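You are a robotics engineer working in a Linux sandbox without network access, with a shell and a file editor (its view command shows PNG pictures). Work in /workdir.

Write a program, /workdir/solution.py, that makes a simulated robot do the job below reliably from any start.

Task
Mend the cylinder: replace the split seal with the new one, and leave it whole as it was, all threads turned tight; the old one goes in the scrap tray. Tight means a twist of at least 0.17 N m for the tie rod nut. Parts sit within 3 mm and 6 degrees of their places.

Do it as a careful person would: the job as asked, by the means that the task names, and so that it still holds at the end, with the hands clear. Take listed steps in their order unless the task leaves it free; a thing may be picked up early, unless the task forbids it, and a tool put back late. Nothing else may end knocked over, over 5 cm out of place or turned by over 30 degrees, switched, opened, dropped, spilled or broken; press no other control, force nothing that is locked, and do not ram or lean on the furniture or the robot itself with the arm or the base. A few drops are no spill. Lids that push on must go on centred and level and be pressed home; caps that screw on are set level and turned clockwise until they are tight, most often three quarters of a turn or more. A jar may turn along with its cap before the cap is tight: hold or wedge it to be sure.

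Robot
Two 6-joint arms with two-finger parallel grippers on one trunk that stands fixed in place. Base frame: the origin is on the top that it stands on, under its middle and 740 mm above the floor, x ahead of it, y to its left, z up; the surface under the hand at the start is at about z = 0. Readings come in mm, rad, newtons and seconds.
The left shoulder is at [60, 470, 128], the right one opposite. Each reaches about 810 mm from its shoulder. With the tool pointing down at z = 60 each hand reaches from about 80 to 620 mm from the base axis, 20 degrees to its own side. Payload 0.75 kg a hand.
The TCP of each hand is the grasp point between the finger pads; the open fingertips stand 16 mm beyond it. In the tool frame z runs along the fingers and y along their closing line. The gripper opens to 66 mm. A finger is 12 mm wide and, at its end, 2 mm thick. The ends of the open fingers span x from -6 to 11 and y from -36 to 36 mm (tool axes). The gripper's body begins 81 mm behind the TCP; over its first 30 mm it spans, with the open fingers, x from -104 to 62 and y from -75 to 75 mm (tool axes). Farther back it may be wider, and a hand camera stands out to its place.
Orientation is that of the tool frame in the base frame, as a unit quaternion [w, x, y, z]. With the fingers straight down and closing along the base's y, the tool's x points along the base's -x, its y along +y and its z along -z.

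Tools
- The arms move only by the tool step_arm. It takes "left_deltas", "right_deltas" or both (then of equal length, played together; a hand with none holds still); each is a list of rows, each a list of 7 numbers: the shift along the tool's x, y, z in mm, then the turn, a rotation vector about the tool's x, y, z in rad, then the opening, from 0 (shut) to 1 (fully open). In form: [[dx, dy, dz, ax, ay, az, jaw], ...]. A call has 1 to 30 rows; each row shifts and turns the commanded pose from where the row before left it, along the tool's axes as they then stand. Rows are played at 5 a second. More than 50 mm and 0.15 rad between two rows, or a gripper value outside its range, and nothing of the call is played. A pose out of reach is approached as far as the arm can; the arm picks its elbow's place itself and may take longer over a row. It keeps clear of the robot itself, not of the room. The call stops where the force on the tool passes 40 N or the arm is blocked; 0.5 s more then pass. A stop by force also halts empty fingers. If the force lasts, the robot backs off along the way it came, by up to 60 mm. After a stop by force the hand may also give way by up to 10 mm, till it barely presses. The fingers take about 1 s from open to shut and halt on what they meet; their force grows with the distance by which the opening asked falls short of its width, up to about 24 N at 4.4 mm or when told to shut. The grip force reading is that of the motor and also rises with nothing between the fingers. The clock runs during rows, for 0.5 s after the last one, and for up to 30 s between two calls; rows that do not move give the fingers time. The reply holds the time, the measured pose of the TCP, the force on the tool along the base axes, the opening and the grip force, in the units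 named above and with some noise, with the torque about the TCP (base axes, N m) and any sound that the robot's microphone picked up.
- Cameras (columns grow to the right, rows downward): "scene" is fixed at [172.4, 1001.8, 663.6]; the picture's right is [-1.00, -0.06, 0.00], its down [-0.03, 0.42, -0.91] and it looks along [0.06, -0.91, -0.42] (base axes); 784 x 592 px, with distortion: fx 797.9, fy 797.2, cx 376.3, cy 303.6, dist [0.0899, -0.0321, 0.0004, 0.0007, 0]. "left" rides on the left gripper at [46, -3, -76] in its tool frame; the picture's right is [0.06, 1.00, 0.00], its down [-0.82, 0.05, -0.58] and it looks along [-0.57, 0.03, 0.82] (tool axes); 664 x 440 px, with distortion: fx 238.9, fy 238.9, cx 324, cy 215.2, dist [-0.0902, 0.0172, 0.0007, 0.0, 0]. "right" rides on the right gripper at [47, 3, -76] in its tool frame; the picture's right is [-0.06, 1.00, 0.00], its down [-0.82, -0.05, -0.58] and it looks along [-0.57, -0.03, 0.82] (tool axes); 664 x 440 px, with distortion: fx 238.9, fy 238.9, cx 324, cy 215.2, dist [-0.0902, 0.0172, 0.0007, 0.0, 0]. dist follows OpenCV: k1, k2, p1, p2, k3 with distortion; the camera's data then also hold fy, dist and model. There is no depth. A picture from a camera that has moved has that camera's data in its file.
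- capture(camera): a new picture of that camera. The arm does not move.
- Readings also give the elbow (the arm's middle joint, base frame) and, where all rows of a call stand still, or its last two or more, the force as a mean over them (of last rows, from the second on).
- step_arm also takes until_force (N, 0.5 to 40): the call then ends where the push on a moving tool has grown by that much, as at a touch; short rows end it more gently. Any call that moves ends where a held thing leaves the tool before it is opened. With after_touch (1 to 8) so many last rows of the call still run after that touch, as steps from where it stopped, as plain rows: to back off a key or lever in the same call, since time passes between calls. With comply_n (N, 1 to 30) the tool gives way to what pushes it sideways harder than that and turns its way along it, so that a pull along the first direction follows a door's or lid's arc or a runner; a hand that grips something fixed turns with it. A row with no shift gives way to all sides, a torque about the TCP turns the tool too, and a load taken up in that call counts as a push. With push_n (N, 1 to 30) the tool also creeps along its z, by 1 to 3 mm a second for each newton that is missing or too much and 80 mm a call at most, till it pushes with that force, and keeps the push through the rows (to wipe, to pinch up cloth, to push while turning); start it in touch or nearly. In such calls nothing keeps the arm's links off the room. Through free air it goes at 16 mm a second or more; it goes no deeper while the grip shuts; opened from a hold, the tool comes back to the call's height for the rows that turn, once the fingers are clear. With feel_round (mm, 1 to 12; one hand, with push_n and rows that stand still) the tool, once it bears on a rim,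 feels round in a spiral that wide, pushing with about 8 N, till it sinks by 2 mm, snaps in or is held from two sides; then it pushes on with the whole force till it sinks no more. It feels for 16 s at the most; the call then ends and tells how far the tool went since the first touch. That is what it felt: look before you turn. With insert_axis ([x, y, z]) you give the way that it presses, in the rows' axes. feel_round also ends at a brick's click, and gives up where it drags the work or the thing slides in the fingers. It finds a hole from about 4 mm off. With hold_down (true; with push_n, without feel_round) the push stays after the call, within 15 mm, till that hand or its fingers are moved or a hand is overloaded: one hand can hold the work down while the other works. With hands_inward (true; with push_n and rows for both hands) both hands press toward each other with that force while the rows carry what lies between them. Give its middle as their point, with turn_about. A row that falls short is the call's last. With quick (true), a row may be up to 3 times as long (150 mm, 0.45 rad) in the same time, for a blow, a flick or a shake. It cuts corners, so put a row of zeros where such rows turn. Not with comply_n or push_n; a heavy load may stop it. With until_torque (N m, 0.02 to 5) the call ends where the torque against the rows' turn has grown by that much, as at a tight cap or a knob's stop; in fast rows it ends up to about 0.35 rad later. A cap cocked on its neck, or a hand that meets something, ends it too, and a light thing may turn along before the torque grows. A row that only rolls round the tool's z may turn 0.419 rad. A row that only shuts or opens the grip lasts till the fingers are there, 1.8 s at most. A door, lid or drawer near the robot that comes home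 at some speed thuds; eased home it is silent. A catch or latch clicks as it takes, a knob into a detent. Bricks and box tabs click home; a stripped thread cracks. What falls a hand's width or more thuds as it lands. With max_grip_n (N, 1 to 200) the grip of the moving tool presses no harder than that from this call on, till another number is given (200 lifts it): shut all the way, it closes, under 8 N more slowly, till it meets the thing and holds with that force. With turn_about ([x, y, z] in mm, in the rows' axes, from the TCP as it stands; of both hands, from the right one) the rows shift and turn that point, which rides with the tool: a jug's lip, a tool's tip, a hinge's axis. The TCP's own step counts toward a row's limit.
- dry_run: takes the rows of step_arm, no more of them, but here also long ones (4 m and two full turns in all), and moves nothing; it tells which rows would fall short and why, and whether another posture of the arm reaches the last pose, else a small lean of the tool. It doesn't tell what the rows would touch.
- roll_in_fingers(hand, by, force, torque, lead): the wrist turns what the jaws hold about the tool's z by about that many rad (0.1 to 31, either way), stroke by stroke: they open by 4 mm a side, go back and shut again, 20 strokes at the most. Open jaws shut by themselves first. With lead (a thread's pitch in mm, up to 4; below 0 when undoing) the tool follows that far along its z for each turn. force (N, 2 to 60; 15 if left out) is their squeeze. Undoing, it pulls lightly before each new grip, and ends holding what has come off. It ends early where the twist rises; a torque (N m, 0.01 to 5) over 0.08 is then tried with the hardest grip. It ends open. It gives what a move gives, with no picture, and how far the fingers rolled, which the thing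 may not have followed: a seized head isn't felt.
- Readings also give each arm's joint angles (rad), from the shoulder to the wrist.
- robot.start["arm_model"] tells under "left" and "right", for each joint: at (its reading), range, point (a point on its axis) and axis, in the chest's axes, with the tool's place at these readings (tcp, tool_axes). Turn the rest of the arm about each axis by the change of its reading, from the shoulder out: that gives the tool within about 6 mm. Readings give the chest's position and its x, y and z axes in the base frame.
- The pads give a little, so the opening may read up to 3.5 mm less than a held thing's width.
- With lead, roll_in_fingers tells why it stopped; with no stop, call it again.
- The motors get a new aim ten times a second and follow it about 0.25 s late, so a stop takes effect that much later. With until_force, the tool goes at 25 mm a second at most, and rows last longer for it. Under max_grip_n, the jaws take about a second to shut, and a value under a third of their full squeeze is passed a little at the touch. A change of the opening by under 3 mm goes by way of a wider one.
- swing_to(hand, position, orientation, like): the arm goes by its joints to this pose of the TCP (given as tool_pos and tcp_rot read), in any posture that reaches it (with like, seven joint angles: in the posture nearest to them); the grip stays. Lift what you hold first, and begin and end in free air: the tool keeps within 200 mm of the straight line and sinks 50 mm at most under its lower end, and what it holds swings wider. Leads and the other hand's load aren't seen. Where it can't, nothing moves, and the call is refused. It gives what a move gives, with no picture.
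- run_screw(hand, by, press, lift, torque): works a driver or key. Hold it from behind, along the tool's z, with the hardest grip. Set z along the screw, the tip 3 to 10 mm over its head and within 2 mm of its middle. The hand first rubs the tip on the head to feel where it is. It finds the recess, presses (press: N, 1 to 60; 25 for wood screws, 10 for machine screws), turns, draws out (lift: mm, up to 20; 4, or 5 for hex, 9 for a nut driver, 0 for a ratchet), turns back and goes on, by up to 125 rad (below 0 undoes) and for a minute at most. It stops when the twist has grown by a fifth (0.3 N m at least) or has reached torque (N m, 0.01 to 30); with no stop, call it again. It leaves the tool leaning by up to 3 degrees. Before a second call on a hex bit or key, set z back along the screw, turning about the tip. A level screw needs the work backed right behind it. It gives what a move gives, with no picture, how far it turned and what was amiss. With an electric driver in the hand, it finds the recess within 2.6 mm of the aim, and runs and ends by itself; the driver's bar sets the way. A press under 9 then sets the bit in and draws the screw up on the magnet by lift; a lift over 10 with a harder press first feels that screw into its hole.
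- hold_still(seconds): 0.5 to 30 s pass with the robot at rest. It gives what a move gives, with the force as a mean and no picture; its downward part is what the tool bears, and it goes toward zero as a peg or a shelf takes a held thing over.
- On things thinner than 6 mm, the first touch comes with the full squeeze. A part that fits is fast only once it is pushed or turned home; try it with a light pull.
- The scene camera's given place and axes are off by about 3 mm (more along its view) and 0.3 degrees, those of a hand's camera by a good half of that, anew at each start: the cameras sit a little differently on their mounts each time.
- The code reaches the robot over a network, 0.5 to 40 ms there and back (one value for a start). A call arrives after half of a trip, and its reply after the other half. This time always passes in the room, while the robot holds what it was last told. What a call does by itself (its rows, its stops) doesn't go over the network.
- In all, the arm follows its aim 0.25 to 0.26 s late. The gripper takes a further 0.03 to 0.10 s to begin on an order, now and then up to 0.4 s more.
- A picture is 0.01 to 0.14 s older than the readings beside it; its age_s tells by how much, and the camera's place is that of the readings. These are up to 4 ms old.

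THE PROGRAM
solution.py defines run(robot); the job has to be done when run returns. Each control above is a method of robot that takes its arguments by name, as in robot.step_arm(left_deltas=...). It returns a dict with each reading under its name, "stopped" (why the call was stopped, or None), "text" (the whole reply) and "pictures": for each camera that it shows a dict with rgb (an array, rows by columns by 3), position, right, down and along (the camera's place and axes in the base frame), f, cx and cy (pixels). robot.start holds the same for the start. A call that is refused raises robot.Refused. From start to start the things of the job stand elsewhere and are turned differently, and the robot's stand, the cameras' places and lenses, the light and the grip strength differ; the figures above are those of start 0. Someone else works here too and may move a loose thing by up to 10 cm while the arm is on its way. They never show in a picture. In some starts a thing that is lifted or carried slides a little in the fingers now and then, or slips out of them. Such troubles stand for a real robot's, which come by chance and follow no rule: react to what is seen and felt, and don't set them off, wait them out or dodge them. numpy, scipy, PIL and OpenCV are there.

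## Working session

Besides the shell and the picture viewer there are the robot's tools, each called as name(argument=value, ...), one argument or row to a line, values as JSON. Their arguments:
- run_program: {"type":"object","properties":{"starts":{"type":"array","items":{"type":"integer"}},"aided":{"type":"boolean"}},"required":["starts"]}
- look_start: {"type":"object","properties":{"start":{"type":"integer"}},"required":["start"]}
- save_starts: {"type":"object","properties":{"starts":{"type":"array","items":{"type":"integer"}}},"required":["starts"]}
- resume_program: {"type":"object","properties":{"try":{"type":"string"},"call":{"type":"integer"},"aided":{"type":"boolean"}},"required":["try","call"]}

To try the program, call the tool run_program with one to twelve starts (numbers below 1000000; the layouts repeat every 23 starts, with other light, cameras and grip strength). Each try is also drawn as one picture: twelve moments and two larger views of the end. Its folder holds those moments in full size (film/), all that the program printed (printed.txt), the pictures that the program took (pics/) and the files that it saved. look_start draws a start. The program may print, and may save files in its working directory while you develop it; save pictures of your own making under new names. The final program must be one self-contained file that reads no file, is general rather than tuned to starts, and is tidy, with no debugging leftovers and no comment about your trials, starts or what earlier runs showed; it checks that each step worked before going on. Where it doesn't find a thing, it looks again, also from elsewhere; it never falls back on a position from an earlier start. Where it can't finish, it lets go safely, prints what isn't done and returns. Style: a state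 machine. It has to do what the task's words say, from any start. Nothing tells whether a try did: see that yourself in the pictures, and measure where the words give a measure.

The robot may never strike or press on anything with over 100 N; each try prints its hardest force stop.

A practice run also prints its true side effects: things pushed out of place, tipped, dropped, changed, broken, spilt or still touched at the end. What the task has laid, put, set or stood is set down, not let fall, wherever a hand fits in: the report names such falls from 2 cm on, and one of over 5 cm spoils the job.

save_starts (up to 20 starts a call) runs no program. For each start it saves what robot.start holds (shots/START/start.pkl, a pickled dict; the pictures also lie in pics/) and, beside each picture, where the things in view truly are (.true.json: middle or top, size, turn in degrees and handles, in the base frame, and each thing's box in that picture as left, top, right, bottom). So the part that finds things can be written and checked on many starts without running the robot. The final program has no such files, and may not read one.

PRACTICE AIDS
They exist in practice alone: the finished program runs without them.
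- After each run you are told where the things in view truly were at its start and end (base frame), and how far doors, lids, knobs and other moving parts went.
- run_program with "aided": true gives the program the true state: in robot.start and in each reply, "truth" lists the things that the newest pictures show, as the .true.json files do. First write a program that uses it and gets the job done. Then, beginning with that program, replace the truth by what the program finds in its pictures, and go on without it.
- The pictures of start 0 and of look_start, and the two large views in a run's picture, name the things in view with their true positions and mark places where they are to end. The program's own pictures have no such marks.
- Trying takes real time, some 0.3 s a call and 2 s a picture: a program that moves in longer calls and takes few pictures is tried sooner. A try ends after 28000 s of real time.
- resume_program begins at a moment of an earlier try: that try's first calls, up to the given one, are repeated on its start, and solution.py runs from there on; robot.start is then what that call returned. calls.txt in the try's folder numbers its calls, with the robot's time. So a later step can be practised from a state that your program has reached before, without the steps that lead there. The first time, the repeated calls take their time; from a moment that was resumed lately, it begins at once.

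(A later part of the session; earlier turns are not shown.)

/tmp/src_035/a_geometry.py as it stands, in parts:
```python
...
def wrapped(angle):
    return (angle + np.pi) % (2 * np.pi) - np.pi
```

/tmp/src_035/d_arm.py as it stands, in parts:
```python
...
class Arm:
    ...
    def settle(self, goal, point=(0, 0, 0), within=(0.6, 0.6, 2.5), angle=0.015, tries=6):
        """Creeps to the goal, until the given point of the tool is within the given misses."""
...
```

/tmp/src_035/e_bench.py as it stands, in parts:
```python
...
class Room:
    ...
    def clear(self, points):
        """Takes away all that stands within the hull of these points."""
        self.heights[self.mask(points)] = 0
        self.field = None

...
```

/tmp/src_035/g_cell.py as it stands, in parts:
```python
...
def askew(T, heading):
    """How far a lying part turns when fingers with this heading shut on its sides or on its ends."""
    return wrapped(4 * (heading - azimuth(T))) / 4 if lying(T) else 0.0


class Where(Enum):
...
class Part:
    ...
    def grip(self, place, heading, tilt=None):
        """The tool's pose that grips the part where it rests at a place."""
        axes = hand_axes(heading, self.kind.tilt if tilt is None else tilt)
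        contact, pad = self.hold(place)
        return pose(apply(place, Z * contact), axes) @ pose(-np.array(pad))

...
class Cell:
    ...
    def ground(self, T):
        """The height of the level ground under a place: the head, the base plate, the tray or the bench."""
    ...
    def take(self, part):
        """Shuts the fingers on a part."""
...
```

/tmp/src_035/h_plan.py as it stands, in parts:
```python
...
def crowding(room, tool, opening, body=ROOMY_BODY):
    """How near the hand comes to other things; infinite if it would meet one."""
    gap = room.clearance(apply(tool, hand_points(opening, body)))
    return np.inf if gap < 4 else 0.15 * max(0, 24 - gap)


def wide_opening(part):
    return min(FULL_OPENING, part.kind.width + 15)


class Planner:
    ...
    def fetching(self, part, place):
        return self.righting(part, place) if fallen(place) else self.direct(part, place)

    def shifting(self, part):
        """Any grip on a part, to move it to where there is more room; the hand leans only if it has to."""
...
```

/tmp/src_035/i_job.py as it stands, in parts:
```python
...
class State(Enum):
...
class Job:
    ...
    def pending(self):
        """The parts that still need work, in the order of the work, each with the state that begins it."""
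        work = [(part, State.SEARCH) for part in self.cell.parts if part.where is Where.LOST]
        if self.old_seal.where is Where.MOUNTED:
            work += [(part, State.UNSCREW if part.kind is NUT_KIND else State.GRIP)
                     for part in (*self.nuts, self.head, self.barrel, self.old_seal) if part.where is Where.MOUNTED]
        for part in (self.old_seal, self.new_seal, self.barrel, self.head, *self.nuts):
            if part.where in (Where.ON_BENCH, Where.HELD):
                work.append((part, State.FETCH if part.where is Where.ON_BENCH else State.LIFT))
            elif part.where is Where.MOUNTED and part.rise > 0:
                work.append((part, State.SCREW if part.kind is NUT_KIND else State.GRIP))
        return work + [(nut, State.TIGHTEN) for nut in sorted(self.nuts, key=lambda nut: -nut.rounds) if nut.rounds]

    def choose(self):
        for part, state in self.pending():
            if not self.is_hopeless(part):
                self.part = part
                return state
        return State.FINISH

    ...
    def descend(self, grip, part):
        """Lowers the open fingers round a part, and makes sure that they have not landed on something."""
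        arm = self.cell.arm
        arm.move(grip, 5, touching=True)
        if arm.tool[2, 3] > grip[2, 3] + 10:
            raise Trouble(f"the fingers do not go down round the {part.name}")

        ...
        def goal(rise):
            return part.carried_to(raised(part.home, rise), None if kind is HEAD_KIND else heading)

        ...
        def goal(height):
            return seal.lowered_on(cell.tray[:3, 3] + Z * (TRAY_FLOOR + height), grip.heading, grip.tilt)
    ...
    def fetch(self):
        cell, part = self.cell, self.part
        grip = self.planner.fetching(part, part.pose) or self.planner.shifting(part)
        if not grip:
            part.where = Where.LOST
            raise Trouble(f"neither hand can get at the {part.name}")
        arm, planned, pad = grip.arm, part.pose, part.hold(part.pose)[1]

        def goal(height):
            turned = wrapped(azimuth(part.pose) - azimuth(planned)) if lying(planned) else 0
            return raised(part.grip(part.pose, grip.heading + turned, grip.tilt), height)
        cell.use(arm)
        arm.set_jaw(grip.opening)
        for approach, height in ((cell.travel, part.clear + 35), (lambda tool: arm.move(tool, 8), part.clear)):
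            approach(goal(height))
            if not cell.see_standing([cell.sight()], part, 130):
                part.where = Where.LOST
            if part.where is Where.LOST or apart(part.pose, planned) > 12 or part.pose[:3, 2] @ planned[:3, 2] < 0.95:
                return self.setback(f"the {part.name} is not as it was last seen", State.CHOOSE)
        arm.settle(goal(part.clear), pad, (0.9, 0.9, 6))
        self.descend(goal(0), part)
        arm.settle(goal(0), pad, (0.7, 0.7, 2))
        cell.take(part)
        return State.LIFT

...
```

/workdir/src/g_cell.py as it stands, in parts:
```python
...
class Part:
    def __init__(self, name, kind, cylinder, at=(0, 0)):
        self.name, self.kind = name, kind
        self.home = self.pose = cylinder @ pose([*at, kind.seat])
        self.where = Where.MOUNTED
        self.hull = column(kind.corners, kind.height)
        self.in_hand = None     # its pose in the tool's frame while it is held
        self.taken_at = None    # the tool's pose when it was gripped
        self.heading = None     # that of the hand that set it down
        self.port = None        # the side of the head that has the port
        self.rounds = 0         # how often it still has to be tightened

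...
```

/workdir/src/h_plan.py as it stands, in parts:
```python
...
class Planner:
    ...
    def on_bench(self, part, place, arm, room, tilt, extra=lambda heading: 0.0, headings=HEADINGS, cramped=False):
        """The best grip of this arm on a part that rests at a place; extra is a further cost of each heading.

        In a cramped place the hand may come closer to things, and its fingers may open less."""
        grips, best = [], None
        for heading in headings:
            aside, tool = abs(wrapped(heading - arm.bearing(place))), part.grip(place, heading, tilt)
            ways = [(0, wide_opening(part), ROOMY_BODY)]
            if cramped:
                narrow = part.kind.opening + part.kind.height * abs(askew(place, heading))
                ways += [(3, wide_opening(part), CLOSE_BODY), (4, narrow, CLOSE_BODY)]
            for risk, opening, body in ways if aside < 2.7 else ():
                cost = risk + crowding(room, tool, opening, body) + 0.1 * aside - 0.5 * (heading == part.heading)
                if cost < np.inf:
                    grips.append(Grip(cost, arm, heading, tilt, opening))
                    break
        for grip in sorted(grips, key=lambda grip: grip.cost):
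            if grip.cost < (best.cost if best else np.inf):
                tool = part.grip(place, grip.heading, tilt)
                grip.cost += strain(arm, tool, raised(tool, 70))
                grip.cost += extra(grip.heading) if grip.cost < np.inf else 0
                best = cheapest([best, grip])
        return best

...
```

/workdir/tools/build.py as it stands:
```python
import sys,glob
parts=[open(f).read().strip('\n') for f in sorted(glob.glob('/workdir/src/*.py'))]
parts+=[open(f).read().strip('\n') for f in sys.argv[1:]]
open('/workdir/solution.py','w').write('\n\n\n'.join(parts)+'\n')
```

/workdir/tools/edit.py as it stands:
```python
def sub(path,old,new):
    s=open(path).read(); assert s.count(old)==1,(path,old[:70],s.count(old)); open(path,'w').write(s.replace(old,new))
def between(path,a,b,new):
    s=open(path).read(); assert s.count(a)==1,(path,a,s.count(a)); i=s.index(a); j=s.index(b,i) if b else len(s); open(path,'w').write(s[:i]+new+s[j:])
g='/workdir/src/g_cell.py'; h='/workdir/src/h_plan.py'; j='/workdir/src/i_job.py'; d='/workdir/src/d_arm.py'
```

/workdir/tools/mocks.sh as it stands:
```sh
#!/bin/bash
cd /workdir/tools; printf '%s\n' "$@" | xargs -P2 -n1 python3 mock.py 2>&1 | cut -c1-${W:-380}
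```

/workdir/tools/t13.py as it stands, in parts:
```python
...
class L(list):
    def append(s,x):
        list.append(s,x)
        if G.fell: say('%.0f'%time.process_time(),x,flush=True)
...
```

```bash
cd /workdir/tools && python3 - <<'E'
from edit import *
sub(g,"""        self.port = None        # the side of the head that has the port
""","""        self.misses = []        # the headings with which the fingers have failed to pick it up
        self.port = None        # the side of the head that has the port
""")
sub(h,"""            ways = [(0, wide_opening(part), ROOMY_BODY)]
            if cramped:
                narrow = part.kind.opening + part.kind.height * abs(askew(place, heading))
                ways += [(3, wide_opening(part), CLOSE_BODY), (4, narrow, CLOSE_BODY)]
            for risk, opening, body in ways if aside < 2.7 else ():
                cost = risk + crowding(room, tool, opening, body) + 0.1 * aside - 0.5 * (heading == part.heading)
""","""            bias = 2 * sum(abs(wrapped(heading - miss)) < 0.4 for miss in part.misses) - 0.5 * (heading == part.heading)
            ways = [(0, wide_opening(part), ROOMY_BODY)]
            if cramped:
                narrow = part.kind.opening + part.kind.height * abs(askew(place, heading))
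                ways += [(3, wide_opening(part), CLOSE_BODY), (4, narrow, CLOSE_BODY)]
            for risk, opening, body in ways if aside < 2.7 else ():
                cost = risk + crowding(room, tool, opening, body) + 0.1 * aside + bias
""")
sub(j,"""        if self.old_seal.where is Where.MOUNTED:
            work += [(part, State.UNSCREW""","""        if self.old_seal.where is Where.MOUNTED:
            work += [(nut, State.FETCH) for nut in self.nuts if self.is_in_the_way(nut)]
            work += [(part, State.UNSCREW""")
sub(j,"""    def choose(self):
""","""    def is_in_the_way(self, nut):
        \"\"\"Whether a nut has fallen on the cylinder or into the tray, and is still worth clearing away first.\"\"\"
        return (nut.where is Where.ON_BENCH and self.cell.ground(nut.middle) > 0
                and self.failures.count(nut) < self.PATIENCE / 2)

    def choose(self):
""")
sub(j,"""        grip = self.planner.fetching(part, part.pose) or self.planner.shifting(part)
""","""        grip = len(part.misses) < 2 and self.planner.fetching(part, part.pose) or self.planner.shifting(part)
""")
sub(j,"""        self.descend(goal(0), part)
        arm.settle(goal(0), pad, (0.7, 0.7, 2))
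        cell.take(part)
""","""        part.misses.append(grip.heading)
        self.descend(goal(0), part)
        arm.settle(goal(0), pad, (0.7, 0.7, 2))
        cell.take(part)
        part.misses.clear()
""")
E
cd /workdir && awk 'length>120' src/*.py; python3 tools/build.py && time tools/mocks.sh 24 27/1/1 29/2/1/1 31/3/1/1
```

```text
Traceback (most recent call last):
  File "/workdir/tools/mock.py", line 104, in <module>
    k,*s=a.split('/'); v=k.endswith('v'); trial(int(k.rstrip('v')),int(s[0]) if s else None,v,int(s[1]) if len(s)>1 else 0,int(s[2]) if len(s)>2 else 0)
                                          ~~~~~^^^^^^^^^^^^^^^^^^^^^^^^^^^^^^^^^^^^^^^^^^^^^^^^^^^^^^^^^^^^^^^^^^^^^^^^^^^^^^^^^^^^^^^^^^^^^^^^^^^^^^^^^
  File "/workdir/tools/mock.py", line 86, in trial
    job.planner.reserve(job.old_seal,job.new_seal); state=State.CHOOSE
    ~~~~~~~~~~~~~~~~~~~^^^^^^^^^^^^^^^^^^^^^^^^^^^
  File "/workdir/src/h_plan.py", line 161, in reserve
    removal = self.removal(old_seal)
  File "/workdir/src/h_plan.py", line 101, in removal
    onward = self.at_tray(part, grip.arm)
  File "/workdir/src/h_plan.py", line 91, in at_tray
    return self.on_bench(seal, raised(tray, 14), arm, self.cell.room(tray), SCRAP_TILT)
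           ~~~~~~~~~~~~~^^^^^^^^^^^^^^^^^^^^^^^^^^^^^^^^^^^^^^^^^^^^^^^^^^^^^^^^^^^^^^^
  File "/workdir/src/h_plan.py", line 71, in on_bench
    bias = 2 * sum(abs(wrapped(heading - miss)) < 0.4 for miss in part.misses) - 0.5 * (heading == part.heading)
                                                                  ^^^^^^^^^^^
AttributeError: 'Part' object has no attribute 'misses'
Traceback (most recent call last):
  File "/workdir/tools/mock.py", line 104, in <module>
    k,*s=a.split('/'); v=k.endswith('v'); trial(int(k.rstrip('v')),int(s[0]) if s else None,v,int(s[1]) if len(s)>1 else 0,int(s[2]) if len(s)>2 else 0)
                                          ~~~~~^^^^^^^^^^^^^^^^^^^^^^^^^^^^^^^^^^^^^^^^^^^^^^^^^^^^^^^^^^^^^^^^^^^^^^^^^^^^^^^^^^^^^^^^^^^^^^^^^^^^^^^^^
  File "/workdir/tools/mock.py", line 86, in trial
    job.planner.reserve(job.old_seal,job.new_seal); state=State.CHOOSE
    ~~~~~~~~~~~~~~~~~~~^^^^^^^^^^^^^^^^^^^^^^^^^^^
  File "/workdir/src/h_plan.py", line 161, in reserve
    removal = self.removal(old_seal)
  File "/workdir/src/h_plan.py", line 101, in removal
    onward = self.at_tray(part, grip.arm)
  File "/workdir/src/h_plan.py", line 91, in at_tray
    return self.on_bench(seal, raised(tray, 14), arm, self.cell.room(tray), SCRAP_TILT)
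           ~~~~~~~~~~~~~^^^^^^^^^^^^^^^^^^^^^^^^^^^^^^^^^^^^^^^^^^^^^^^^^^^^^^^^^^^^^^^
  File "/workdir/src/h_plan.py", line 71, in on_bench
    bias = 2 * sum(abs(wrapped(heading - miss)) < 0.4 for miss in part.misses) - 0.5 * (heading == part.heading)
                                                                  ^^^^^^^^^^^
AttributeError: 'Part' object has no attribute 'misses'
Traceback (most recent call last):
  File "/workdir/tools/mock.py", line 104, in <module>
    k,*s=a.split('/'); v=k.endswith('v'); trial(int(k.rstrip('v')),int(s[0]) if s else None,v,int(s[1]) if len(s)>1 else 0,int(s[2]) if len(s)>2 else 0)
                                          ~~~~~^^^^^^^^^^^^^^^^^^^^^^^^^^^^^^^^^^^^^^^^^^^^^^^^^^^^^^^^^^^^^^^^^^^^^^^^^^^^^^^^^^^^^^^^^^^^^^^^^^^^^^^^^
  File "/workdir/tools/mock.py", line 86, in trial
    job.planner.reserve(job.old_seal,job.new_seal); state=State.CHOOSE
    ~~~~~~~~~~~~~~~~~~~^^^^^^^^^^^^^^^^^^^^^^^^^^^
  File "/workdir/src/h_plan.py", line 161, in reserve
    removal = self.removal(old_seal)
  File "/workdir/src/h_plan.py", line 101, in removal
    onward = self.at_tray(part, grip.arm)
  File "/workdir/src/h_plan.py", line 91, in at_tray
    return self.on_bench(seal, raised(tray, 14), arm, self.cell.room(tray), SCRAP_TILT)
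           ~~~~~~~~~~~~~^^^^^^^^^^^^^^^^^^^^^^^^^^^^^^^^^^^^^^^^^^^^^^^^^^^^^^^^^^^^^^^
  File "/workdir/src/h_plan.py", line 71, in on_bench
    bias = 2 * sum(abs(wrapped(heading - miss)) < 0.4 for miss in part.misses) - 0.5 * (heading == part.heading)
                                                                  ^^^^^^^^^^^
AttributeError: 'Part' object has no attribute 'misses'
Traceback (most recent call last):
  File "/workdir/tools/mock.py", line 104, in <module>
    k,*s=a.split('/'); v=k.endswith('v'); trial(int(k.rstrip('v')),int(s[0]) if s else None,v,int(s[1]) if len(s)>1 else 0,int(s[2]) if len(s)>2 else 0)
                                          ~~~~~^^^^^^^^^^^^^^^^^^^^^^^^^^^^^^^^^^^^^^^^^^^^^^^^^^^^^^^^^^^^^^^^^^^^^^^^^^^^^^^^^^^^^^^^^^^^^^^^^^^^^^^^^
  File "/workdir/tools/mock.py", line 86, in trial
    job.planner.reserve(job.old_seal,job.new_seal); state=State.CHOOSE
    ~~~~~~~~~~~~~~~~~~~^^^^^^^^^^^^^^^^^^^^^^^^^^^
  File "/workdir/src/h_plan.py", line 161, in reserve
    removal = self.removal(old_seal)
  File "/workdir/src/h_plan.py", line 101, in removal
    onward = self.at_tray(part, grip.arm)
  File "/workdir/src/h_plan.py", line 91, in at_tray
    return self.on_bench(seal, raised(tray, 14), arm, self.cell.room(tray), SCRAP_TILT)
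           ~~~~~~~~~~~~~^^^^^^^^^^^^^^^^^^^^^^^^^^^^^^^^^^^^^^^^^^^^^^^^^^^^^^^^^^^^^^^
  File "/workdir/src/h_plan.py", line 71, in on_bench
    bias = 2 * sum(abs(wrapped(heading - miss)) < 0.4 for miss in part.misses) - 0.5 * (heading == part.heading)
                                                                  ^^^^^^^^^^^
AttributeError: 'Part' object has no attribute 'misses'
real	0m0.799s
user	0m1.204s
sys	0m0.262s
```

```bash
cd /workdir && sed -n 70,104p tools/mock.py
```

```text
def trial(k,seed=None,verbose=False,mover=0,fall=0):
    G.fall=fall; G.fell=set()
    job=G.job=load(k); G.rng=rng=np.random.default_rng(seed); G.notes=[]; G.out=[]; G.worst=99; G.where=None; G.elbow=9; G.steps=0; G.verbose=verbose; G.mover=mover; c=job.cell
    fresh=Job.__new__(Job); G.state='SURVEY'
    if seed:
        job.new_seal.where=Where.SCRAPPED; c.tray=None; room=c.room()
        while True:
            a=rng.uniform(-2.2,-.9); T=pose(c.cylinder[:3,3]+rng.uniform(140,300)*np.array([np.cos(a),np.sin(a),0]),rot(Z*rng.uniform(0,3.14)))
            if room.clearance(apply(T,np.mgrid[-66:67:11,-56:57:14,0:1].reshape(3,-1).T))>6: break
        c.tray=T; room=c.room()
        while True:
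            a=rng.uniform(0,6.28); T=pose(c.cylinder[:3,3]+rng.uniform(100,200)*np.array([np.cos(a),np.sin(a),0]))
            if room.clearance(T[None,:3,3])>36 and T[0,3]>50: break
        job.new_seal.pose=T; job.new_seal.where=Where.ON_BENCH
    head=f'{k}/{seed} cyl {c.cylinder[:2,3].round()} tray {c.tray[:2,3].round()} seal {job.new_seal.pose[:2,3].round()}'
    t=time.process_time()
    job.planner.reserve(job.old_seal,job.new_seal); state=State.CHOOSE
    for _ in range(job.STEPS):
        state=job.step(state)
        if state is State.DONE: break
    G.notes=[n for n in G.notes if 'last seen' not in n]; ok=len(G.notes)==1 and G.notes[0].startswith('The cyl')
    say('OK ' if ok else 'BAD',head,'steps',G.steps,'link %.0f'%G.worst,G.where if G.worst<15 else '','elbow %.2f'%G.elbow,'cpu %.0f'%(time.process_time()-t),flush=True)
    if not ok: say('   ',[n[:90] for n in G.notes[:2]+G.notes[-1:]])
    if verbose: say('\n'.join(G.out))
    elif not ok or G.steps>82: say('   ','; '.join(G.out[:40]))
    return job
def draw(job,name,extra=()):
    r=job.cell.room(); im=cv2.applyColorMap(np.uint8(np.sqrt(r.heights/440)*255),cv2.COLORMAP_JET); im[r.heights==0]=255
    for p in extra:
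        i,j=r.cells(p).T; im[i.clip(0,219),j.clip(0,359)]=0
    return cv2.putText(im[::-1,::-1].copy(),name,(5,15),0,.5,(255,255,255))
ALL=[0,*range(24,35)]
if __name__=='__main__':
    for a in sys.argv[1:]:
        k,*s=a.split('/'); v=k.endswith('v'); trial(int(k.rstrip('v')),int(s[0]) if s else None,v,int(s[1]) if len(s)>1 else 0,int(s[2]) if len(s)>2 else 0)
```

```bash
cd /workdir && sed -i "s/^    fresh=Job.__new__(Job); G.state='SURVEY'/    fresh=Job.__new__(Job); G.state='SURVEY'\n    for p in c.parts: p.misses=[]/" tools/mock.py && time tools/mocks.sh 24 27/1/1 29/2/1/1 31/3/1/1
```

```text
OK  24/None cyl [ 247. -104.] tray [ 247. -396.] seal [ 135. -218.] steps 90 link 55  elbow 0.99 cpu 26
    GRIP split seal r [241. -99.] h-45 t1.0; SCRAP split seal r [ 248. -398.] h120 t0.6; FETCH new seal r [ 139. -224.] h120 t1.0; FIT new seal r [217. -74.] h-45 t1.0
OK  27/1 cyl [237.   3.] tray [ 248. -289.] seal [362. -39.] steps 92 link 86  elbow 0.69 cpu 26
    GRIP split seal r [243.  -2.] h135 t1.0; SCRAP split seal r [ 250. -290.] h135 t0.6; FETCH new seal r [360. -46.] h75 t1.0; FIT new seal r [267. -27.] h135 t1.0; moved head [ 413. -459.]
OK  31/3 cyl [ 246. -102.] tray [ 158. -257.] seal [112. -42.] steps 116 link 52  elbow 0.80 cpu 33
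    moved new seal [96. 20.]; FELL nut 1 [ 98. -78.  11.] lean 3.1 az -94; FETCH nut 1 r [ 375. -155.] h-12 t0.0; FETCH nut 1 r [ 343. -186.] h75 t1.0; PARK nut 1 r [ 346. -328.] h83 t0.6; FETCH nut 1 r [ 344. -344.] h-97 t0.6; PARK nut 1 r [ 363. -311.] h115 t1.0; FETCH nut 1 r [ 360. -305.] h115 t0.0; FIT nut 1 r [274. -74.] h62 t0.0; FELL nut 2 [ 109. -163.   11.] lean 0.0 a
OK  29/2 cyl [ 238. -102.] tray [ 184. -282.] seal [372. -15.] steps 132 link 57  elbow 0.95 cpu 55
    moved new seal [304.  24.]; FELL nut 1 [-124.  -94.   11.] lean 1.6 az 68; FETCH nut 1 r [  90. -185.] h113 t0.0; FETCH nut 1 r [ 109. -194.] h158 t0.2; PARK nut 1 r [ 334. -456.] h3 t0.0; FETCH nut 1 r [ 331. -465.] h-87 t0.6; PARK nut 1 r [ 429. -473.] h29 t1.0; FETCH nut 1 r [ 435. -470.] h-45 t0.0; FIT nut 1 r [266. -74.] h63 t0.0; FELL nut 2 [ 112. -150.   11.] lean 1.
real	1m22.007s
user	2m11.556s
sys	0m9.812s
```

```bash
cd /workdir && python3 tools/build.py dev/hook.py && cp -r src /tmp/src_036 && df -h /workdir | tail -1
```

```text
/dev/vda        252G  6.0G   76G   8% /
```

run_program(
  starts=[161,162,163,164,165,166,167,168,169,170,171,172],
  aided=true,
)

```text
start 161: the program ran to its end; ended at 1539 s after 1020 calls; force stops 0; side effects: none; picture: runs/036_start161/film.png
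truly, at the start (base frame, mm): piston rod middle [243.0, 0.0, 98.0], turned -90.0 degrees; new seal middle [122.0, -71.0, 7.0], turned -128.0 degrees; cylinder barrel middle [243.0, 0.0, 74.0], turned -90.0 degrees; cylinder head middle [237.0, 0.0, 129.0], turned -90.0 degrees; tie rod nut middle [215.0, 28.0, 143.0], turned -90.0 degrees; tie rod nut middle [271.0, 28.0, 143.0], turned -90.0 degrees; tie rod nut middle [215.0, -28.0, 143.0], turned -90.0 degrees; tie rod nut middle [271.0, -28.0, 143.0], turned -90.0 degrees; scrap tray top [262.0, -176.0, 4.0], turned -56.0 degrees; scrap tray middle [262.0, -176.0, 11.0], turned -56.0 degrees; leaflet middle [571.0, -73.0, 133.0], turned -101.0 degrees; yellow-capped suction cup middle [68.0, -230.0, 22.0], turned -80.0 degrees
truly, at the end (base frame, mm): piston rod middle [243.0, 0.0, 98.0], turned -90.0 degrees; cylinder barrel middle [243.0, 0.0, 74.0], turned -90.0 degrees; cylinder head middle [237.0, 0.0, 129.0], turned -90.0 degrees; tie rod nut middle [215.0, 28.0, 143.0], turned 101.0 degrees; tie rod nut middle [271.0, 28.0, 143.0], turned 22.0 degrees; tie rod nut middle [215.0, -28.0, 143.0], turned 150.0 degrees; tie rod nut middle [271.0, -28.0, 143.0], turned -149.0 degrees; split seal middle [258.0, -176.0, 11.0], turned -123.0 degrees; scrap tray top [262.0, -176.0, 4.0], turned -56.0 degrees; brass stem nut middle [278.0, 480.0, 7.0], turned -90.0 degrees; bellows cup middle [348.0, 480.0, 15.0], turned -90.0 degrees; backing plate middle [206.0, 550.0, 16.0], turned -90.0 degrees; brass stem nut middle [278.0, 545.0, 7.0], turned -90.0 degrees; bellows cup middle [348.0, 545.0, 15.0], turned -90.0 degrees; plate rest middle [206.0, 550.0, 6.0], turned -90.0 degrees; brass stem nut middle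 [278.0, 610.0, 7.0], turned -90.0 degrees
Setback: stopped in row 3 (right hand): the held thing left the tool; the commanded pose is now the measured one.
The cylinder has its new seal and is whole and tight; the split seal is in the scrap tray.

start 162: the program ran to its end; ended at 3466 s after 2345 calls; force stops 0; side effects: none; picture: runs/036_start162/film.png
truly, at the start (base frame, mm): piston rod middle [243.0, -100.0, 98.0], turned -90.0 degrees; new seal middle [131.0, -213.0, 7.0], turned 105.0 degrees; cylinder barrel middle [243.0, -100.0, 74.0], turned -90.0 degrees; cylinder head middle [237.0, -100.0, 129.0], turned -90.0 degrees; tie rod nut middle [215.0, -72.0, 143.0], turned -90.0 degrees; tie rod nut middle [271.0, -72.0, 143.0], turned -90.0 degrees; tie rod nut middle [215.0, -128.0, 143.0], turned -90.0 degrees; tie rod nut middle [271.0, -128.0, 143.0], turned -90.0 degrees; scrap tray top [243.0, -390.0, 4.0], turned -90.0 degrees; scrap tray middle [243.0, -390.0, 11.0], turned -90.0 degrees; bellows cup middle [348.0, 445.0, 15.0], turned -90.0 degrees; bellows cup middle [348.0, 510.0, 15.0], turned -90.0 degrees; brass stem nut middle [278.0, 445.0, 7.0], turned -90.0 degrees; brass stem nut middle [278.0, 510.0, 7.0], turned -90.0 degrees; backing plate middle [206.0, 450.0, 16.0], turned -90.0 degrees; bellows cup middle [348.0, 380.0, 15.0], turned -90.0 degrees
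truly, at the end (base frame, mm): piston rod middle [243.0, -100.0, 98.0], turned -90.0 degrees; cylinder barrel middle [243.0, -100.0, 74.0], turned -90.0 degrees; cylinder head middle [237.0, -100.0, 129.0], turned -90.0 degrees; tie rod nut middle [215.0, -73.0, 143.0], turned -158.0 degrees; tie rod nut middle [271.0, -72.0, 143.0], turned -179.0 degrees; tie rod nut middle [215.0, -128.0, 143.0], turned 166.0 degrees; tie rod nut middle [271.0, -128.0, 143.0], turned -164.0 degrees; split seal middle [242.0, -392.0, 11.0], turned 75.0 degrees; scrap tray top [243.0, -390.0, 4.0], turned -90.0 degrees; backing plate middle [206.0, 450.0, 16.0], turned -90.0 degrees; scrap tray middle [243.0, -390.0, 11.0], turned -90.0 degrees; brass stem nut middle [278.0, 380.0, 7.0], turned -90.0 degrees; brass stem nut middle [278.0, 445.0, 7.0], turned -90.0 degrees; plate rest middle [206.0, 450.0, 6.0], turned -90.0 degrees; bellows cup middle [348.0, 380.0, 15.0], turned -90.0 degrees; bellows cup middle [348.0, 445.0, 15.0], turned -90.0 degrees
Setback: the fingers are 0 mm apart, not on the third nut.
Setback: the fingers are 15 mm apart, not on the third nut.
Setback: the twist on the third nut has only reached 0.08 N m.
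Setback: the twist on the third nut has only reached 0.09 N m.
Setback: the twist on the third nut has only reached 0.09 N m.
Setback: the twist on the third nut has only reached 0.08 N m.
Setback: the twist on the third nut has only reached 0.05 N m.
Setback: the twist on the third nut has only reached 0.07 N m.
Setback: the twist on the third nut has only reached 0.07 N m.
Setback: the twist on the third nut has only reached 0.08 N m.
Setback: the twist on the third nut has only reached 0.08 N m.
Setback: the twist on the third nut has only reached 0.08 N m.
Not done: second nut (tighten), first nut (tighten), fourth nut (tighten), third nut (tighten)

start 163: the program ran to its end; ended at 1427 s after 967 calls; force stops 0; side effects: none; picture: runs/036_start163/film.png
truly, at the start (base frame, mm): piston rod middle [243.0, -100.0, 98.0], turned -90.0 degrees; new seal middle [183.0, 10.0, 7.0], turned 108.0 degrees; cylinder barrel middle [243.0, -100.0, 74.0], turned -90.0 degrees; cylinder head middle [237.0, -100.0, 129.0], turned -90.0 degrees; tie rod nut middle [215.0, -72.0, 143.0], turned -90.0 degrees; tie rod nut middle [271.0, -72.0, 143.0], turned -90.0 degrees; tie rod nut middle [215.0, -128.0, 143.0], turned -90.0 degrees; tie rod nut middle [271.0, -128.0, 143.0], turned -90.0 degrees; scrap tray top [206.0, -347.0, 4.0], turned 132.0 degrees; bellows cup middle [348.0, 445.0, 15.0], turned -90.0 degrees; bellows cup middle [348.0, 510.0, 15.0], turned -90.0 degrees; brass stem nut middle [278.0, 445.0, 7.0], turned -90.0 degrees; brass stem nut middle [278.0, 510.0, 7.0], turned -90.0 degrees; backing plate middle [206.0, 450.0, 16.0], turned -90.0 degrees; bellows cup middle [348.0, 380.0, 15.0], turned -90.0 degrees;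 brass stem nut middle [278.0, 380.0, 7.0], turned -90.0 degrees
truly, at the end (base frame, mm): piston rod middle [243.0, -100.0, 98.0], turned -90.0 degrees; new seal middle [243.0, -100.0, 57.0], turned 108.0 degrees; cylinder barrel middle [243.0, -100.0, 74.0], turned -92.0 degrees; cylinder head middle [237.0, -100.0, 129.0], turned -90.0 degrees; tie rod nut middle [215.0, -72.0, 143.0], turned 124.0 degrees; tie rod nut middle [271.0, -72.0, 143.0], turned 109.0 degrees; tie rod nut middle [215.0, -128.0, 143.0], turned 178.0 degrees; tie rod nut middle [271.0, -128.0, 143.0], turned 175.0 degrees; split seal middle [205.0, -348.0, 11.0], turned 76.0 degrees; scrap tray top [206.0, -347.0, 4.0], turned 132.0 degrees; backing plate middle [206.0, 450.0, 16.0], turned -90.0 degrees; brass stem nut middle [278.0, 380.0, 7.0], turned -90.0 degrees; brass stem nut middle [278.0, 445.0, 7.0], turned -90.0 degrees; plate rest middle [206.0, 450.0, 6.0], turned -90.0 degrees; scrap tray middle [206.0, -347.0, 11.0], turned 132.0 degrees; bellows cup middle [348.0, 380.0, 15.0], turned -90.0 degrees
Setback: the barrel is not as it was last seen.
Setback: the barrel is not as it was last seen.
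The cylinder has its new seal and is whole and tight; the split seal is in the scrap tray.

start 164: the program ran to its end; ended at 1553 s after 1014 calls; force stops 0; side effects: none; picture: runs/036_start164/film.png
truly, at the start (base frame, mm): piston rod middle [243.0, 0.0, 98.0], turned -90.0 degrees; new seal middle [76.0, -81.0, 7.0], turned 63.0 degrees; cylinder barrel middle [243.0, 0.0, 74.0], turned -90.0 degrees; cylinder head middle [237.0, 0.0, 129.0], turned -90.0 degrees; tie rod nut middle [215.0, 28.0, 143.0], turned -90.0 degrees; tie rod nut middle [271.0, 28.0, 143.0], turned -90.0 degrees; tie rod nut middle [215.0, -28.0, 143.0], turned -90.0 degrees; tie rod nut middle [271.0, -28.0, 143.0], turned -90.0 degrees; scrap tray top [243.0, -290.0, 4.0], turned -90.0 degrees; bellows cup middle [348.0, 480.0, 15.0], turned -90.0 degrees; scrap tray middle [243.0, -290.0, 11.0], turned -90.0 degrees; brass stem nut middle [278.0, 480.0, 7.0], turned -90.0 degrees; bellows cup middle [348.0, 545.0, 15.0], turned -90.0 degrees; brass stem nut middle [278.0, 545.0, 7.0], turned -90.0 degrees; backing plate middle [206.0, 550.0, 16.0], turned -90.0 degrees; bellows cup middle [348.0, 610.0, 15.0], turned -90.0 degrees
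truly, at the end (base frame, mm): piston rod middle [243.0, 0.0, 98.0], turned -90.0 degrees; cylinder barrel middle [243.0, 0.0, 74.0], turned -90.0 degrees; cylinder head middle [237.0, 0.0, 129.0], turned -90.0 degrees; tie rod nut middle [215.0, 28.0, 143.0], turned -170.0 degrees; tie rod nut middle [271.0, 28.0, 143.0], turned -179.0 degrees; tie rod nut middle [215.0, -28.0, 143.0], turned 173.0 degrees; tie rod nut middle [271.0, -28.0, 143.0], turned -58.0 degrees; split seal middle [241.0, -290.0, 11.0], turned 89.0 degrees; scrap tray top [243.0, -290.0, 4.0], turned -90.0 degrees; brass stem nut middle [278.0, 480.0, 7.0], turned -90.0 degrees; bellows cup middle [348.0, 480.0, 15.0], turned -90.0 degrees; scrap tray middle [243.0, -290.0, 11.0], turned -90.0 degrees; backing plate middle [206.0, 550.0, 16.0], turned -90.0 degrees; brass stem nut middle [278.0, 545.0, 7.0], turned -90.0 degrees; plate rest middle [206.0, 550.0, 6.0], turned -90.0 degrees; bellows cup middle [348.0, 545.0, 15.0], turned -90.0 degrees
The cylinder has its new seal and is whole and tight; the split seal is in the scrap tray.

start 165: the program ran to its end; ended at 1543 s after 994 calls; force stops 0; side effects: none; picture: runs/036_start165/film.png
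truly, at the start (base frame, mm): piston rod middle [243.0, 0.0, 98.0], turned -90.0 degrees; new seal middle [311.0, -159.0, 7.0], turned 177.0 degrees; cylinder barrel middle [243.0, 0.0, 74.0], turned -90.0 degrees; cylinder head middle [237.0, 0.0, 129.0], turned -90.0 degrees; tie rod nut middle [215.0, 28.0, 143.0], turned -90.0 degrees; tie rod nut middle [271.0, 28.0, 143.0], turned -90.0 degrees; tie rod nut middle [215.0, -28.0, 143.0], turned -90.0 degrees; tie rod nut middle [271.0, -28.0, 143.0], turned -90.0 degrees; scrap tray top [180.0, -187.0, 4.0], turned 7.0 degrees; scrap tray middle [180.0, -187.0, 11.0], turned 7.0 degrees; leaflet middle [517.0, -71.0, 133.0], turned -70.0 degrees; yellow-capped suction cup middle [68.0, -230.0, 22.0], turned -80.0 degrees
truly, at the end (base frame, mm): piston rod middle [243.0, 0.0, 98.0], turned -90.0 degrees; cylinder barrel middle [243.0, 0.0, 74.0], turned -90.0 degrees; cylinder head middle [237.0, 0.0, 129.0], turned -90.0 degrees; tie rod nut middle [215.0, 28.0, 143.0], turned -171.0 degrees; tie rod nut middle [271.0, 28.0, 143.0], turned -179.0 degrees; tie rod nut middle [215.0, -28.0, 143.0], turned 111.0 degrees; tie rod nut middle [271.0, -28.0, 143.0], turned 123.0 degrees; split seal middle [180.0, -186.0, 11.0], turned -62.0 degrees; scrap tray top [180.0, -187.0, 4.0], turned 7.0 degrees; brass stem nut middle [278.0, 480.0, 7.0], turned -90.0 degrees; bellows cup middle [348.0, 480.0, 15.0], turned -90.0 degrees; backing plate middle [206.0, 550.0, 16.0], turned -90.0 degrees; brass stem nut middle [278.0, 545.0, 7.0], turned -90.0 degrees; plate rest middle [206.0, 550.0, 6.0], turned -90.0 degrees; bellows cup middle [348.0, 545.0, 15.0], turned -90.0 degrees; brass stem nut middle [278.0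, 610.0, 7.0], turned -90.0 degrees
The cylinder has its new seal and is whole and tight; the split seal is in the scrap tray.

start 166: the program ran to its end; ended at 1619 s after 1079 calls; force stops 0; side effects: none; picture: runs/036_start166/film.png
truly, at the start (base frame, mm): piston rod middle [243.0, -100.0, 98.0], turned -90.0 degrees; new seal middle [356.0, -78.0, 7.0], turned -105.0 degrees; cylinder barrel middle [243.0, -100.0, 74.0], turned -90.0 degrees; cylinder head middle [237.0, -100.0, 129.0], turned -90.0 degrees; tie rod nut middle [215.0, -72.0, 143.0], turned -90.0 degrees; tie rod nut middle [271.0, -72.0, 143.0], turned -90.0 degrees; tie rod nut middle [215.0, -128.0, 143.0], turned -90.0 degrees; tie rod nut middle [271.0, -128.0, 143.0], turned -90.0 degrees; scrap tray top [230.0, -348.0, 4.0], turned -153.0 degrees; bellows cup middle [348.0, 445.0, 15.0], turned -90.0 degrees; bellows cup middle [348.0, 510.0, 15.0], turned -90.0 degrees; brass stem nut middle [278.0, 445.0, 7.0], turned -90.0 degrees; brass stem nut middle [278.0, 510.0, 7.0], turned -90.0 degrees; backing plate middle [206.0, 450.0, 16.0], turned -90.0 degrees; bellows cup middle [348.0, 380.0, 15.0], turned -90.0 degrees; brass stem nut middle [278.0, 380.0, 7.0], turned -90.0 degrees
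truly, at the end (base frame, mm): piston rod middle [243.0, -100.0, 98.0], turned -90.0 degrees; new seal middle [243.0, -100.0, 57.0], turned -74.0 degrees; cylinder barrel middle [243.0, -100.0, 74.0], turned -90.0 degrees; cylinder head middle [237.0, -100.0, 129.0], turned -90.0 degrees; tie rod nut middle [215.0, -72.0, 143.0], turned -178.0 degrees; tie rod nut middle [271.0, -72.0, 143.0], turned 178.0 degrees; tie rod nut middle [215.0, -128.0, 143.0], turned 167.0 degrees; tie rod nut middle [271.0, -128.0, 143.0], turned 171.0 degrees; split seal middle [228.0, -342.0, 11.0], turned 77.0 degrees; scrap tray top [230.0, -348.0, 4.0], turned -153.0 degrees; backing plate middle [206.0, 450.0, 16.0], turned -90.0 degrees; brass stem nut middle [278.0, 380.0, 7.0], turned -90.0 degrees; brass stem nut middle [278.0, 445.0, 7.0], turned -90.0 degrees; plate rest middle [206.0, 450.0, 6.0], turned -90.0 degrees; scrap tray middle [230.0, -348.0, 11.0], turned -153.0 degrees; bellows cup middle [348.0, 380.0, 15.0], turned -90.0 degrees
Setback: the cylinder is not seen as it should be.
Setback: the cylinder is not seen as it should be.
Setback: the cylinder is not seen as it should be.
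Setback: the cylinder is not seen as it should be.
Setback: the cylinder is not seen as it should be.
Setback: stopped in row 6 (left hand): the held thing left the tool; the commanded pose is now the measured one.
The cylinder has its new seal and is whole and tight; the split seal is in the scrap tray.

start 167: the program ran to its end; ended at 1428 s after 940 calls; force stops 0; side effects: none; picture: runs/036_start167/film.png
truly, at the start (base frame, mm): piston rod middle [243.0, -100.0, 98.0], turned -90.0 degrees; new seal middle [76.0, -134.0, 7.0], turned -179.0 degrees; cylinder barrel middle [243.0, -100.0, 74.0], turned -90.0 degrees; cylinder head middle [237.0, -100.0, 129.0], turned -90.0 degrees; tie rod nut middle [215.0, -72.0, 143.0], turned -90.0 degrees; tie rod nut middle [271.0, -72.0, 143.0], turned -90.0 degrees; tie rod nut middle [215.0, -128.0, 143.0], turned -90.0 degrees; tie rod nut middle [271.0, -128.0, 143.0], turned -90.0 degrees; scrap tray top [209.0, -294.0, 4.0], turned 169.0 degrees; bellows cup middle [348.0, 445.0, 15.0], turned -90.0 degrees; bellows cup middle [348.0, 510.0, 15.0], turned -90.0 degrees; bellows cup middle [348.0, 380.0, 15.0], turned -90.0 degrees; brass stem nut middle [278.0, 445.0, 7.0], turned -90.0 degrees; brass stem nut middle [278.0, 510.0, 7.0], turned -90.0 degrees; scrap tray middle [209.0, -294.0, 11.0], turned 169.0 degrees; brass stem nut middle [278.0, 380.0, 7.0], turned -90.0 degrees
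truly, at the end (base frame, mm): piston rod middle [243.0, -100.0, 98.0], turned -90.0 degrees; cylinder barrel middle [243.0, -100.0, 74.0], turned -90.0 degrees; cylinder head middle [237.0, -100.0, 129.0], turned -90.0 degrees; tie rod nut middle [215.0, -72.0, 143.0], turned 166.0 degrees; tie rod nut middle [271.0, -72.0, 143.0], turned -2.0 degrees; tie rod nut middle [215.0, -128.0, 143.0], turned 180.0 degrees; tie rod nut middle [271.0, -128.0, 143.0], turned -152.0 degrees; split seal middle [209.0, -292.0, 11.0], turned -92.0 degrees; scrap tray top [209.0, -294.0, 4.0], turned 169.0 degrees; backing plate middle [206.0, 450.0, 16.0], turned -90.0 degrees; brass stem nut middle [278.0, 380.0, 7.0], turned -90.0 degrees; brass stem nut middle [278.0, 445.0, 7.0], turned -90.0 degrees; plate rest middle [206.0, 450.0, 6.0], turned -90.0 degrees; bellows cup middle [348.0, 380.0, 15.0], turned -90.0 degrees; bellows cup middle [348.0, 445.0, 15.0], turned -90.0 degrees; brass stem nut middle [278.0, 510.0, 7.0], turned -90.0 degrees
Setback: the head is not as it was last seen.
Setback: the head is not as it was last seen.
The cylinder has its new seal and is whole and tight; the split seal is in the scrap tray.

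start 168: the program ran to its end; ended at 834 s after 512 calls; force stops 0; side effects: none; picture: runs/036_start168/film.png
truly, at the start (base frame, mm): piston rod middle [243.0, -100.0, 98.0], turned -90.0 degrees; new seal middle [135.0, -40.0, 7.0], turned 106.0 degrees; cylinder barrel middle [243.0, -100.0, 74.0], turned -90.0 degrees; cylinder head middle [237.0, -100.0, 129.0], turned -90.0 degrees; tie rod nut middle [215.0, -72.0, 143.0], turned -90.0 degrees; tie rod nut middle [271.0, -72.0, 143.0], turned -90.0 degrees; tie rod nut middle [215.0, -128.0, 143.0], turned -90.0 degrees; tie rod nut middle [271.0, -128.0, 143.0], turned -90.0 degrees; scrap tray top [203.0, -309.0, 4.0], turned -122.0 degrees; bellows cup middle [348.0, 445.0, 15.0], turned -90.0 degrees; bellows cup middle [348.0, 510.0, 15.0], turned -90.0 degrees; brass stem nut middle [278.0, 445.0, 7.0], turned -90.0 degrees; brass stem nut middle [278.0, 510.0, 7.0], turned -90.0 degrees; backing plate middle [206.0, 450.0, 16.0], turned -90.0 degrees; bellows cup middle [348.0, 380.0, 15.0], turned -90.0 degrees; brass stem nut middle [278.0, 380.0, 7.0], turned -90.0 degrees
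truly, at the end (base frame, mm): piston rod middle [243.0, -100.0, 98.0], turned -90.0 degrees; cylinder barrel middle [243.0, -100.0, 74.0], turned -90.0 degrees; cylinder head middle [237.0, -100.0, 130.0], turned -89.0 degrees; tie rod nut middle [60.0, -130.0, 11.0], turned 178.0 degrees; tie rod nut middle [337.0, -96.0, 11.0], turned -91.0 degrees; tie rod nut middle [121.0, -191.0, 11.0], turned -109.0 degrees; tie rod nut middle [329.0, -386.0, 11.0], turned 102.0 degrees; split seal middle [201.0, -313.0, 11.0], turned 85.0 degrees; scrap tray top [203.0, -309.0, 4.0], turned -122.0 degrees; backing plate middle [206.0, 450.0, 16.0], turned -90.0 degrees; brass stem nut middle [278.0, 380.0, 7.0], turned -90.0 degrees; brass stem nut middle [278.0, 445.0, 7.0], turned -90.0 degrees; plate rest middle [206.0, 450.0, 6.0], turned -90.0 degrees; bellows cup middle [348.0, 380.0, 15.0], turned -90.0 degrees; bellows cup middle [348.0, 445.0, 15.0], turned -90.0 degrees; brass stem nut middle [278.0, 510.0, 7.0], turned -90.0 degrees
Setback: stopped in row 12 (right hand): the held thing left the tool; the commanded pose is now the measured one.
Setback: the head has left the fingers.
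Setback: neither hand can get at the first nut.
Setback: neither hand can get at the first nut.
Setback: neither hand can get at the first nut.
Setback: neither hand can get at the first nut.
Setback: neither hand can get at the first nut.
Setback: neither hand can get at the first nut.
Setback: neither hand can get at the first nut.
Setback: neither hand can get at the first nut.
Setback: neither hand can get at the first nut.
Setback: neither hand can get at the first nut.
Setback: neither hand can get at the first nut.
Not done: fourth nut (fetch), third nut (fetch), second nut (fetch), first nut (search)

start 169: the program ran to its end; ended at 1461 s after 991 calls; force stops 0; side effects: none; picture: runs/036_start169/film.png
truly, at the start (base frame, mm): piston rod middle [243.0, -100.0, 98.0], turned -90.0 degrees; new seal middle [102.0, -105.0, 7.0], turned -154.0 degrees; cylinder barrel middle [243.0, -100.0, 74.0], turned -90.0 degrees; cylinder head middle [237.0, -100.0, 129.0], turned -90.0 degrees; tie rod nut middle [215.0, -72.0, 143.0], turned -90.0 degrees; tie rod nut middle [271.0, -72.0, 143.0], turned -90.0 degrees; tie rod nut middle [215.0, -128.0, 143.0], turned -90.0 degrees; tie rod nut middle [271.0, -128.0, 143.0], turned -90.0 degrees; scrap tray top [243.0, -390.0, 4.0], turned -90.0 degrees; bellows cup middle [348.0, 445.0, 15.0], turned -90.0 degrees; bellows cup middle [348.0, 510.0, 15.0], turned -90.0 degrees; bellows cup middle [348.0, 380.0, 15.0], turned -90.0 degrees; scrap tray middle [243.0, -390.0, 11.0], turned -90.0 degrees; brass stem nut middle [278.0, 445.0, 7.0], turned -90.0 degrees; brass stem nut middle [278.0, 510.0, 7.0], turned -90.0 degrees; brass stem nut middle [278.0, 380.0, 7.0], turned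 -90.0 degrees
truly, at the end (base frame, mm): piston rod middle [243.0, -100.0, 98.0], turned -90.0 degrees; new seal middle [243.0, -100.0, 57.0], turned 55.0 degrees; cylinder barrel middle [243.0, -100.0, 74.0], turned -90.0 degrees; cylinder head middle [237.0, -100.0, 129.0], turned -90.0 degrees; tie rod nut middle [215.0, -72.0, 143.0], turned -162.0 degrees; tie rod nut middle [271.0, -72.0, 143.0], turned 159.0 degrees; tie rod nut middle [215.0, -128.0, 143.0], turned 178.0 degrees; tie rod nut middle [271.0, -128.0, 143.0], turned -156.0 degrees; split seal middle [245.0, -390.0, 11.0], turned -108.0 degrees; scrap tray top [243.0, -390.0, 4.0], turned -90.0 degrees; backing plate middle [206.0, 450.0, 16.0], turned -90.0 degrees; brass stem nut middle [278.0, 380.0, 7.0], turned -90.0 degrees; scrap tray middle [243.0, -390.0, 11.0], turned -90.0 degrees; brass stem nut middle [278.0, 445.0, 7.0], turned -90.0 degrees; plate rest middle [206.0, 450.0, 6.0], turned -90.0 degrees; bellows cup middle [348.0, 380.0, 15.0], turned -90.0 degrees
The cylinder has its new seal and is whole and tight; the split seal is in the scrap tray.

start 170: the program ran to its end; ended at 1376 s after 909 calls; force stops 0; side effects: none; picture: runs/036_start170/film.png
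truly, at the start (base frame, mm): piston rod middle [243.0, -100.0, 98.0], turned -90.0 degrees; new seal middle [59.0, -147.0, 7.0], turned -18.0 degrees; cylinder barrel middle [243.0, -100.0, 74.0], turned -90.0 degrees; cylinder head middle [237.0, -100.0, 129.0], turned -90.0 degrees; tie rod nut middle [215.0, -72.0, 143.0], turned -90.0 degrees; tie rod nut middle [271.0, -72.0, 143.0], turned -90.0 degrees; tie rod nut middle [215.0, -128.0, 143.0], turned -90.0 degrees; tie rod nut middle [271.0, -128.0, 143.0], turned -90.0 degrees; scrap tray top [243.0, -390.0, 4.0], turned -90.0 degrees; bellows cup middle [348.0, 445.0, 15.0], turned -90.0 degrees; bellows cup middle [348.0, 510.0, 15.0], turned -90.0 degrees; brass stem nut middle [278.0, 445.0, 7.0], turned -90.0 degrees; brass stem nut middle [278.0, 510.0, 7.0], turned -90.0 degrees; backing plate middle [206.0, 450.0, 16.0], turned -90.0 degrees; bellows cup middle [348.0, 380.0, 15.0], turned -90.0 degrees; brass stem nut middle [278.0, 380.0, 7.0], turned -90.0 degrees
truly, at the end (base frame, mm): piston rod middle [243.0, -100.0, 98.0], turned -90.0 degrees; cylinder barrel middle [243.0, -100.0, 74.0], turned -90.0 degrees; cylinder head middle [237.0, -100.0, 129.0], turned -90.0 degrees; tie rod nut middle [215.0, -72.0, 143.0], turned 123.0 degrees; tie rod nut middle [271.0, -72.0, 143.0], turned -109.0 degrees; tie rod nut middle [215.0, -128.0, 143.0], turned -109.0 degrees; tie rod nut middle [271.0, -128.0, 143.0], turned 179.0 degrees; split seal middle [241.0, -387.0, 11.0], turned 60.0 degrees; scrap tray top [243.0, -390.0, 4.0], turned -90.0 degrees; backing plate middle [206.0, 450.0, 16.0], turned -90.0 degrees; brass stem nut middle [278.0, 380.0, 7.0], turned -90.0 degrees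; scrap tray middle [243.0, -390.0, 11.0], turned -90.0 degrees; brass stem nut middle [278.0, 445.0, 7.0], turned -90.0 degrees; plate rest middle [206.0, 450.0, 6.0], turned -90.0 degrees; bellows cup middle [348.0, 380.0, 15.0], turned -90.0 degrees; bellows cup middle [348.0, 445.0, 15.0], turned -90.0 degrees
The cylinder has its new seal and is whole and tight; the split seal is in the scrap tray.

start 171: the program ran to its end; ended at 1534 s after 1010 calls; force stops 0; side effects: none; picture: runs/036_start171/film.png
truly, at the start (base frame, mm): piston rod middle [243.0, 0.0, 98.0], turned -90.0 degrees; new seal middle [132.0, -129.0, 7.0], turned -86.0 degrees; cylinder barrel middle [243.0, 0.0, 74.0], turned -90.0 degrees; cylinder head middle [237.0, 0.0, 129.0], turned -90.0 degrees; tie rod nut middle [215.0, 28.0, 143.0], turned -90.0 degrees; tie rod nut middle [271.0, 28.0, 143.0], turned -90.0 degrees; tie rod nut middle [215.0, -28.0, 143.0], turned -90.0 degrees; tie rod nut middle [271.0, -28.0, 143.0], turned -90.0 degrees; scrap tray top [243.0, -290.0, 4.0], turned -90.0 degrees; scrap tray middle [243.0, -290.0, 11.0], turned -90.0 degrees; leaflet middle [510.0, 6.0, 133.0], turned -93.0 degrees; yellow-capped suction cup middle [68.0, -230.0, 22.0], turned -80.0 degrees
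truly, at the end (base frame, mm): piston rod middle [243.0, 0.0, 98.0], turned -90.0 degrees; cylinder barrel middle [243.0, 0.0, 74.0], turned -90.0 degrees; cylinder head middle [237.0, -1.0, 129.0], turned -90.0 degrees; tie rod nut middle [215.0, 28.0, 143.0], turned -172.0 degrees; tie rod nut middle [271.0, 28.0, 143.0], turned 100.0 degrees; tie rod nut middle [215.0, -28.0, 143.0], turned -150.0 degrees; tie rod nut middle [271.0, -28.0, 143.0], turned 120.0 degrees; split seal middle [243.0, -290.0, 11.0], turned 88.0 degrees; scrap tray top [243.0, -290.0, 4.0], turned -90.0 degrees; brass stem nut middle [278.0, 480.0, 7.0], turned -90.0 degrees; bellows cup middle [348.0, 480.0, 15.0], turned -90.0 degrees; scrap tray middle [243.0, -290.0, 11.0], turned -90.0 degrees; backing plate middle [206.0, 550.0, 16.0], turned -90.0 degrees; brass stem nut middle [278.0, 545.0, 7.0], turned -90.0 degrees; bellows cup middle [348.0, 545.0, 15.0], turned -90.0 degrees; plate rest middle [206.0, 550.0, 6.0], turned -90.0 degrees
The cylinder has its new seal and is whole and tight; the split seal is in the scrap tray.

start 172: the program ran to its end; ended at 1574 s after 1007 calls; force stops 0; side effects: none; picture: runs/036_start172/film.png
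truly, at the start (base frame, mm): piston rod middle [243.0, 0.0, 98.0], turned -90.0 degrees; new seal middle [108.0, -55.0, 7.0], turned -174.0 degrees; cylinder barrel middle [243.0, 0.0, 74.0], turned -90.0 degrees; cylinder head middle [237.0, 0.0, 129.0], turned -90.0 degrees; tie rod nut middle [215.0, 28.0, 143.0], turned -90.0 degrees; tie rod nut middle [271.0, 28.0, 143.0], turned -90.0 degrees; tie rod nut middle [215.0, -28.0, 143.0], turned -90.0 degrees; tie rod nut middle [271.0, -28.0, 143.0], turned -90.0 degrees; scrap tray top [286.0, -146.0, 4.0], turned 92.0 degrees; scrap tray middle [286.0, -146.0, 11.0], turned 92.0 degrees; leaflet middle [531.0, 74.0, 133.0], turned -74.0 degrees; yellow-capped suction cup middle [68.0, -230.0, 22.0], turned -80.0 degrees
truly, at the end (base frame, mm): piston rod middle [243.0, 0.0, 98.0], turned -90.0 degrees; cylinder barrel middle [243.0, 0.0, 74.0], turned -90.0 degrees; cylinder head middle [237.0, 0.0, 129.0], turned -90.0 degrees; tie rod nut middle [215.0, 28.0, 143.0], turned 76.0 degrees; tie rod nut middle [271.0, 28.0, 143.0], turned 135.0 degrees; tie rod nut middle [215.0, -28.0, 143.0], turned -34.0 degrees; tie rod nut middle [271.0, -28.0, 143.0], turned 121.0 degrees; split seal middle [283.0, -150.0, 11.0], turned 133.0 degrees; scrap tray top [286.0, -146.0, 4.0], turned 92.0 degrees; brass stem nut middle [278.0, 480.0, 7.0], turned -90.0 degrees; bellows cup middle [348.0, 480.0, 15.0], turned -90.0 degrees; backing plate middle [206.0, 550.0, 16.0], turned -90.0 degrees; brass stem nut middle [278.0, 545.0, 7.0], turned -90.0 degrees; plate rest middle [206.0, 550.0, 6.0], turned -90.0 degrees; bellows cup middle [348.0, 545.0, 15.0], turned -90.0 degrees; brass stem nut middle [278.0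, 610.0, 7.0], turned -90.0 degrees
Setback: the second nut is not as it was last seen.
Setback: the second nut is not as it was last seen.
The cylinder has its new seal and is whole and tight; the split seal is in the scrap tray.
```

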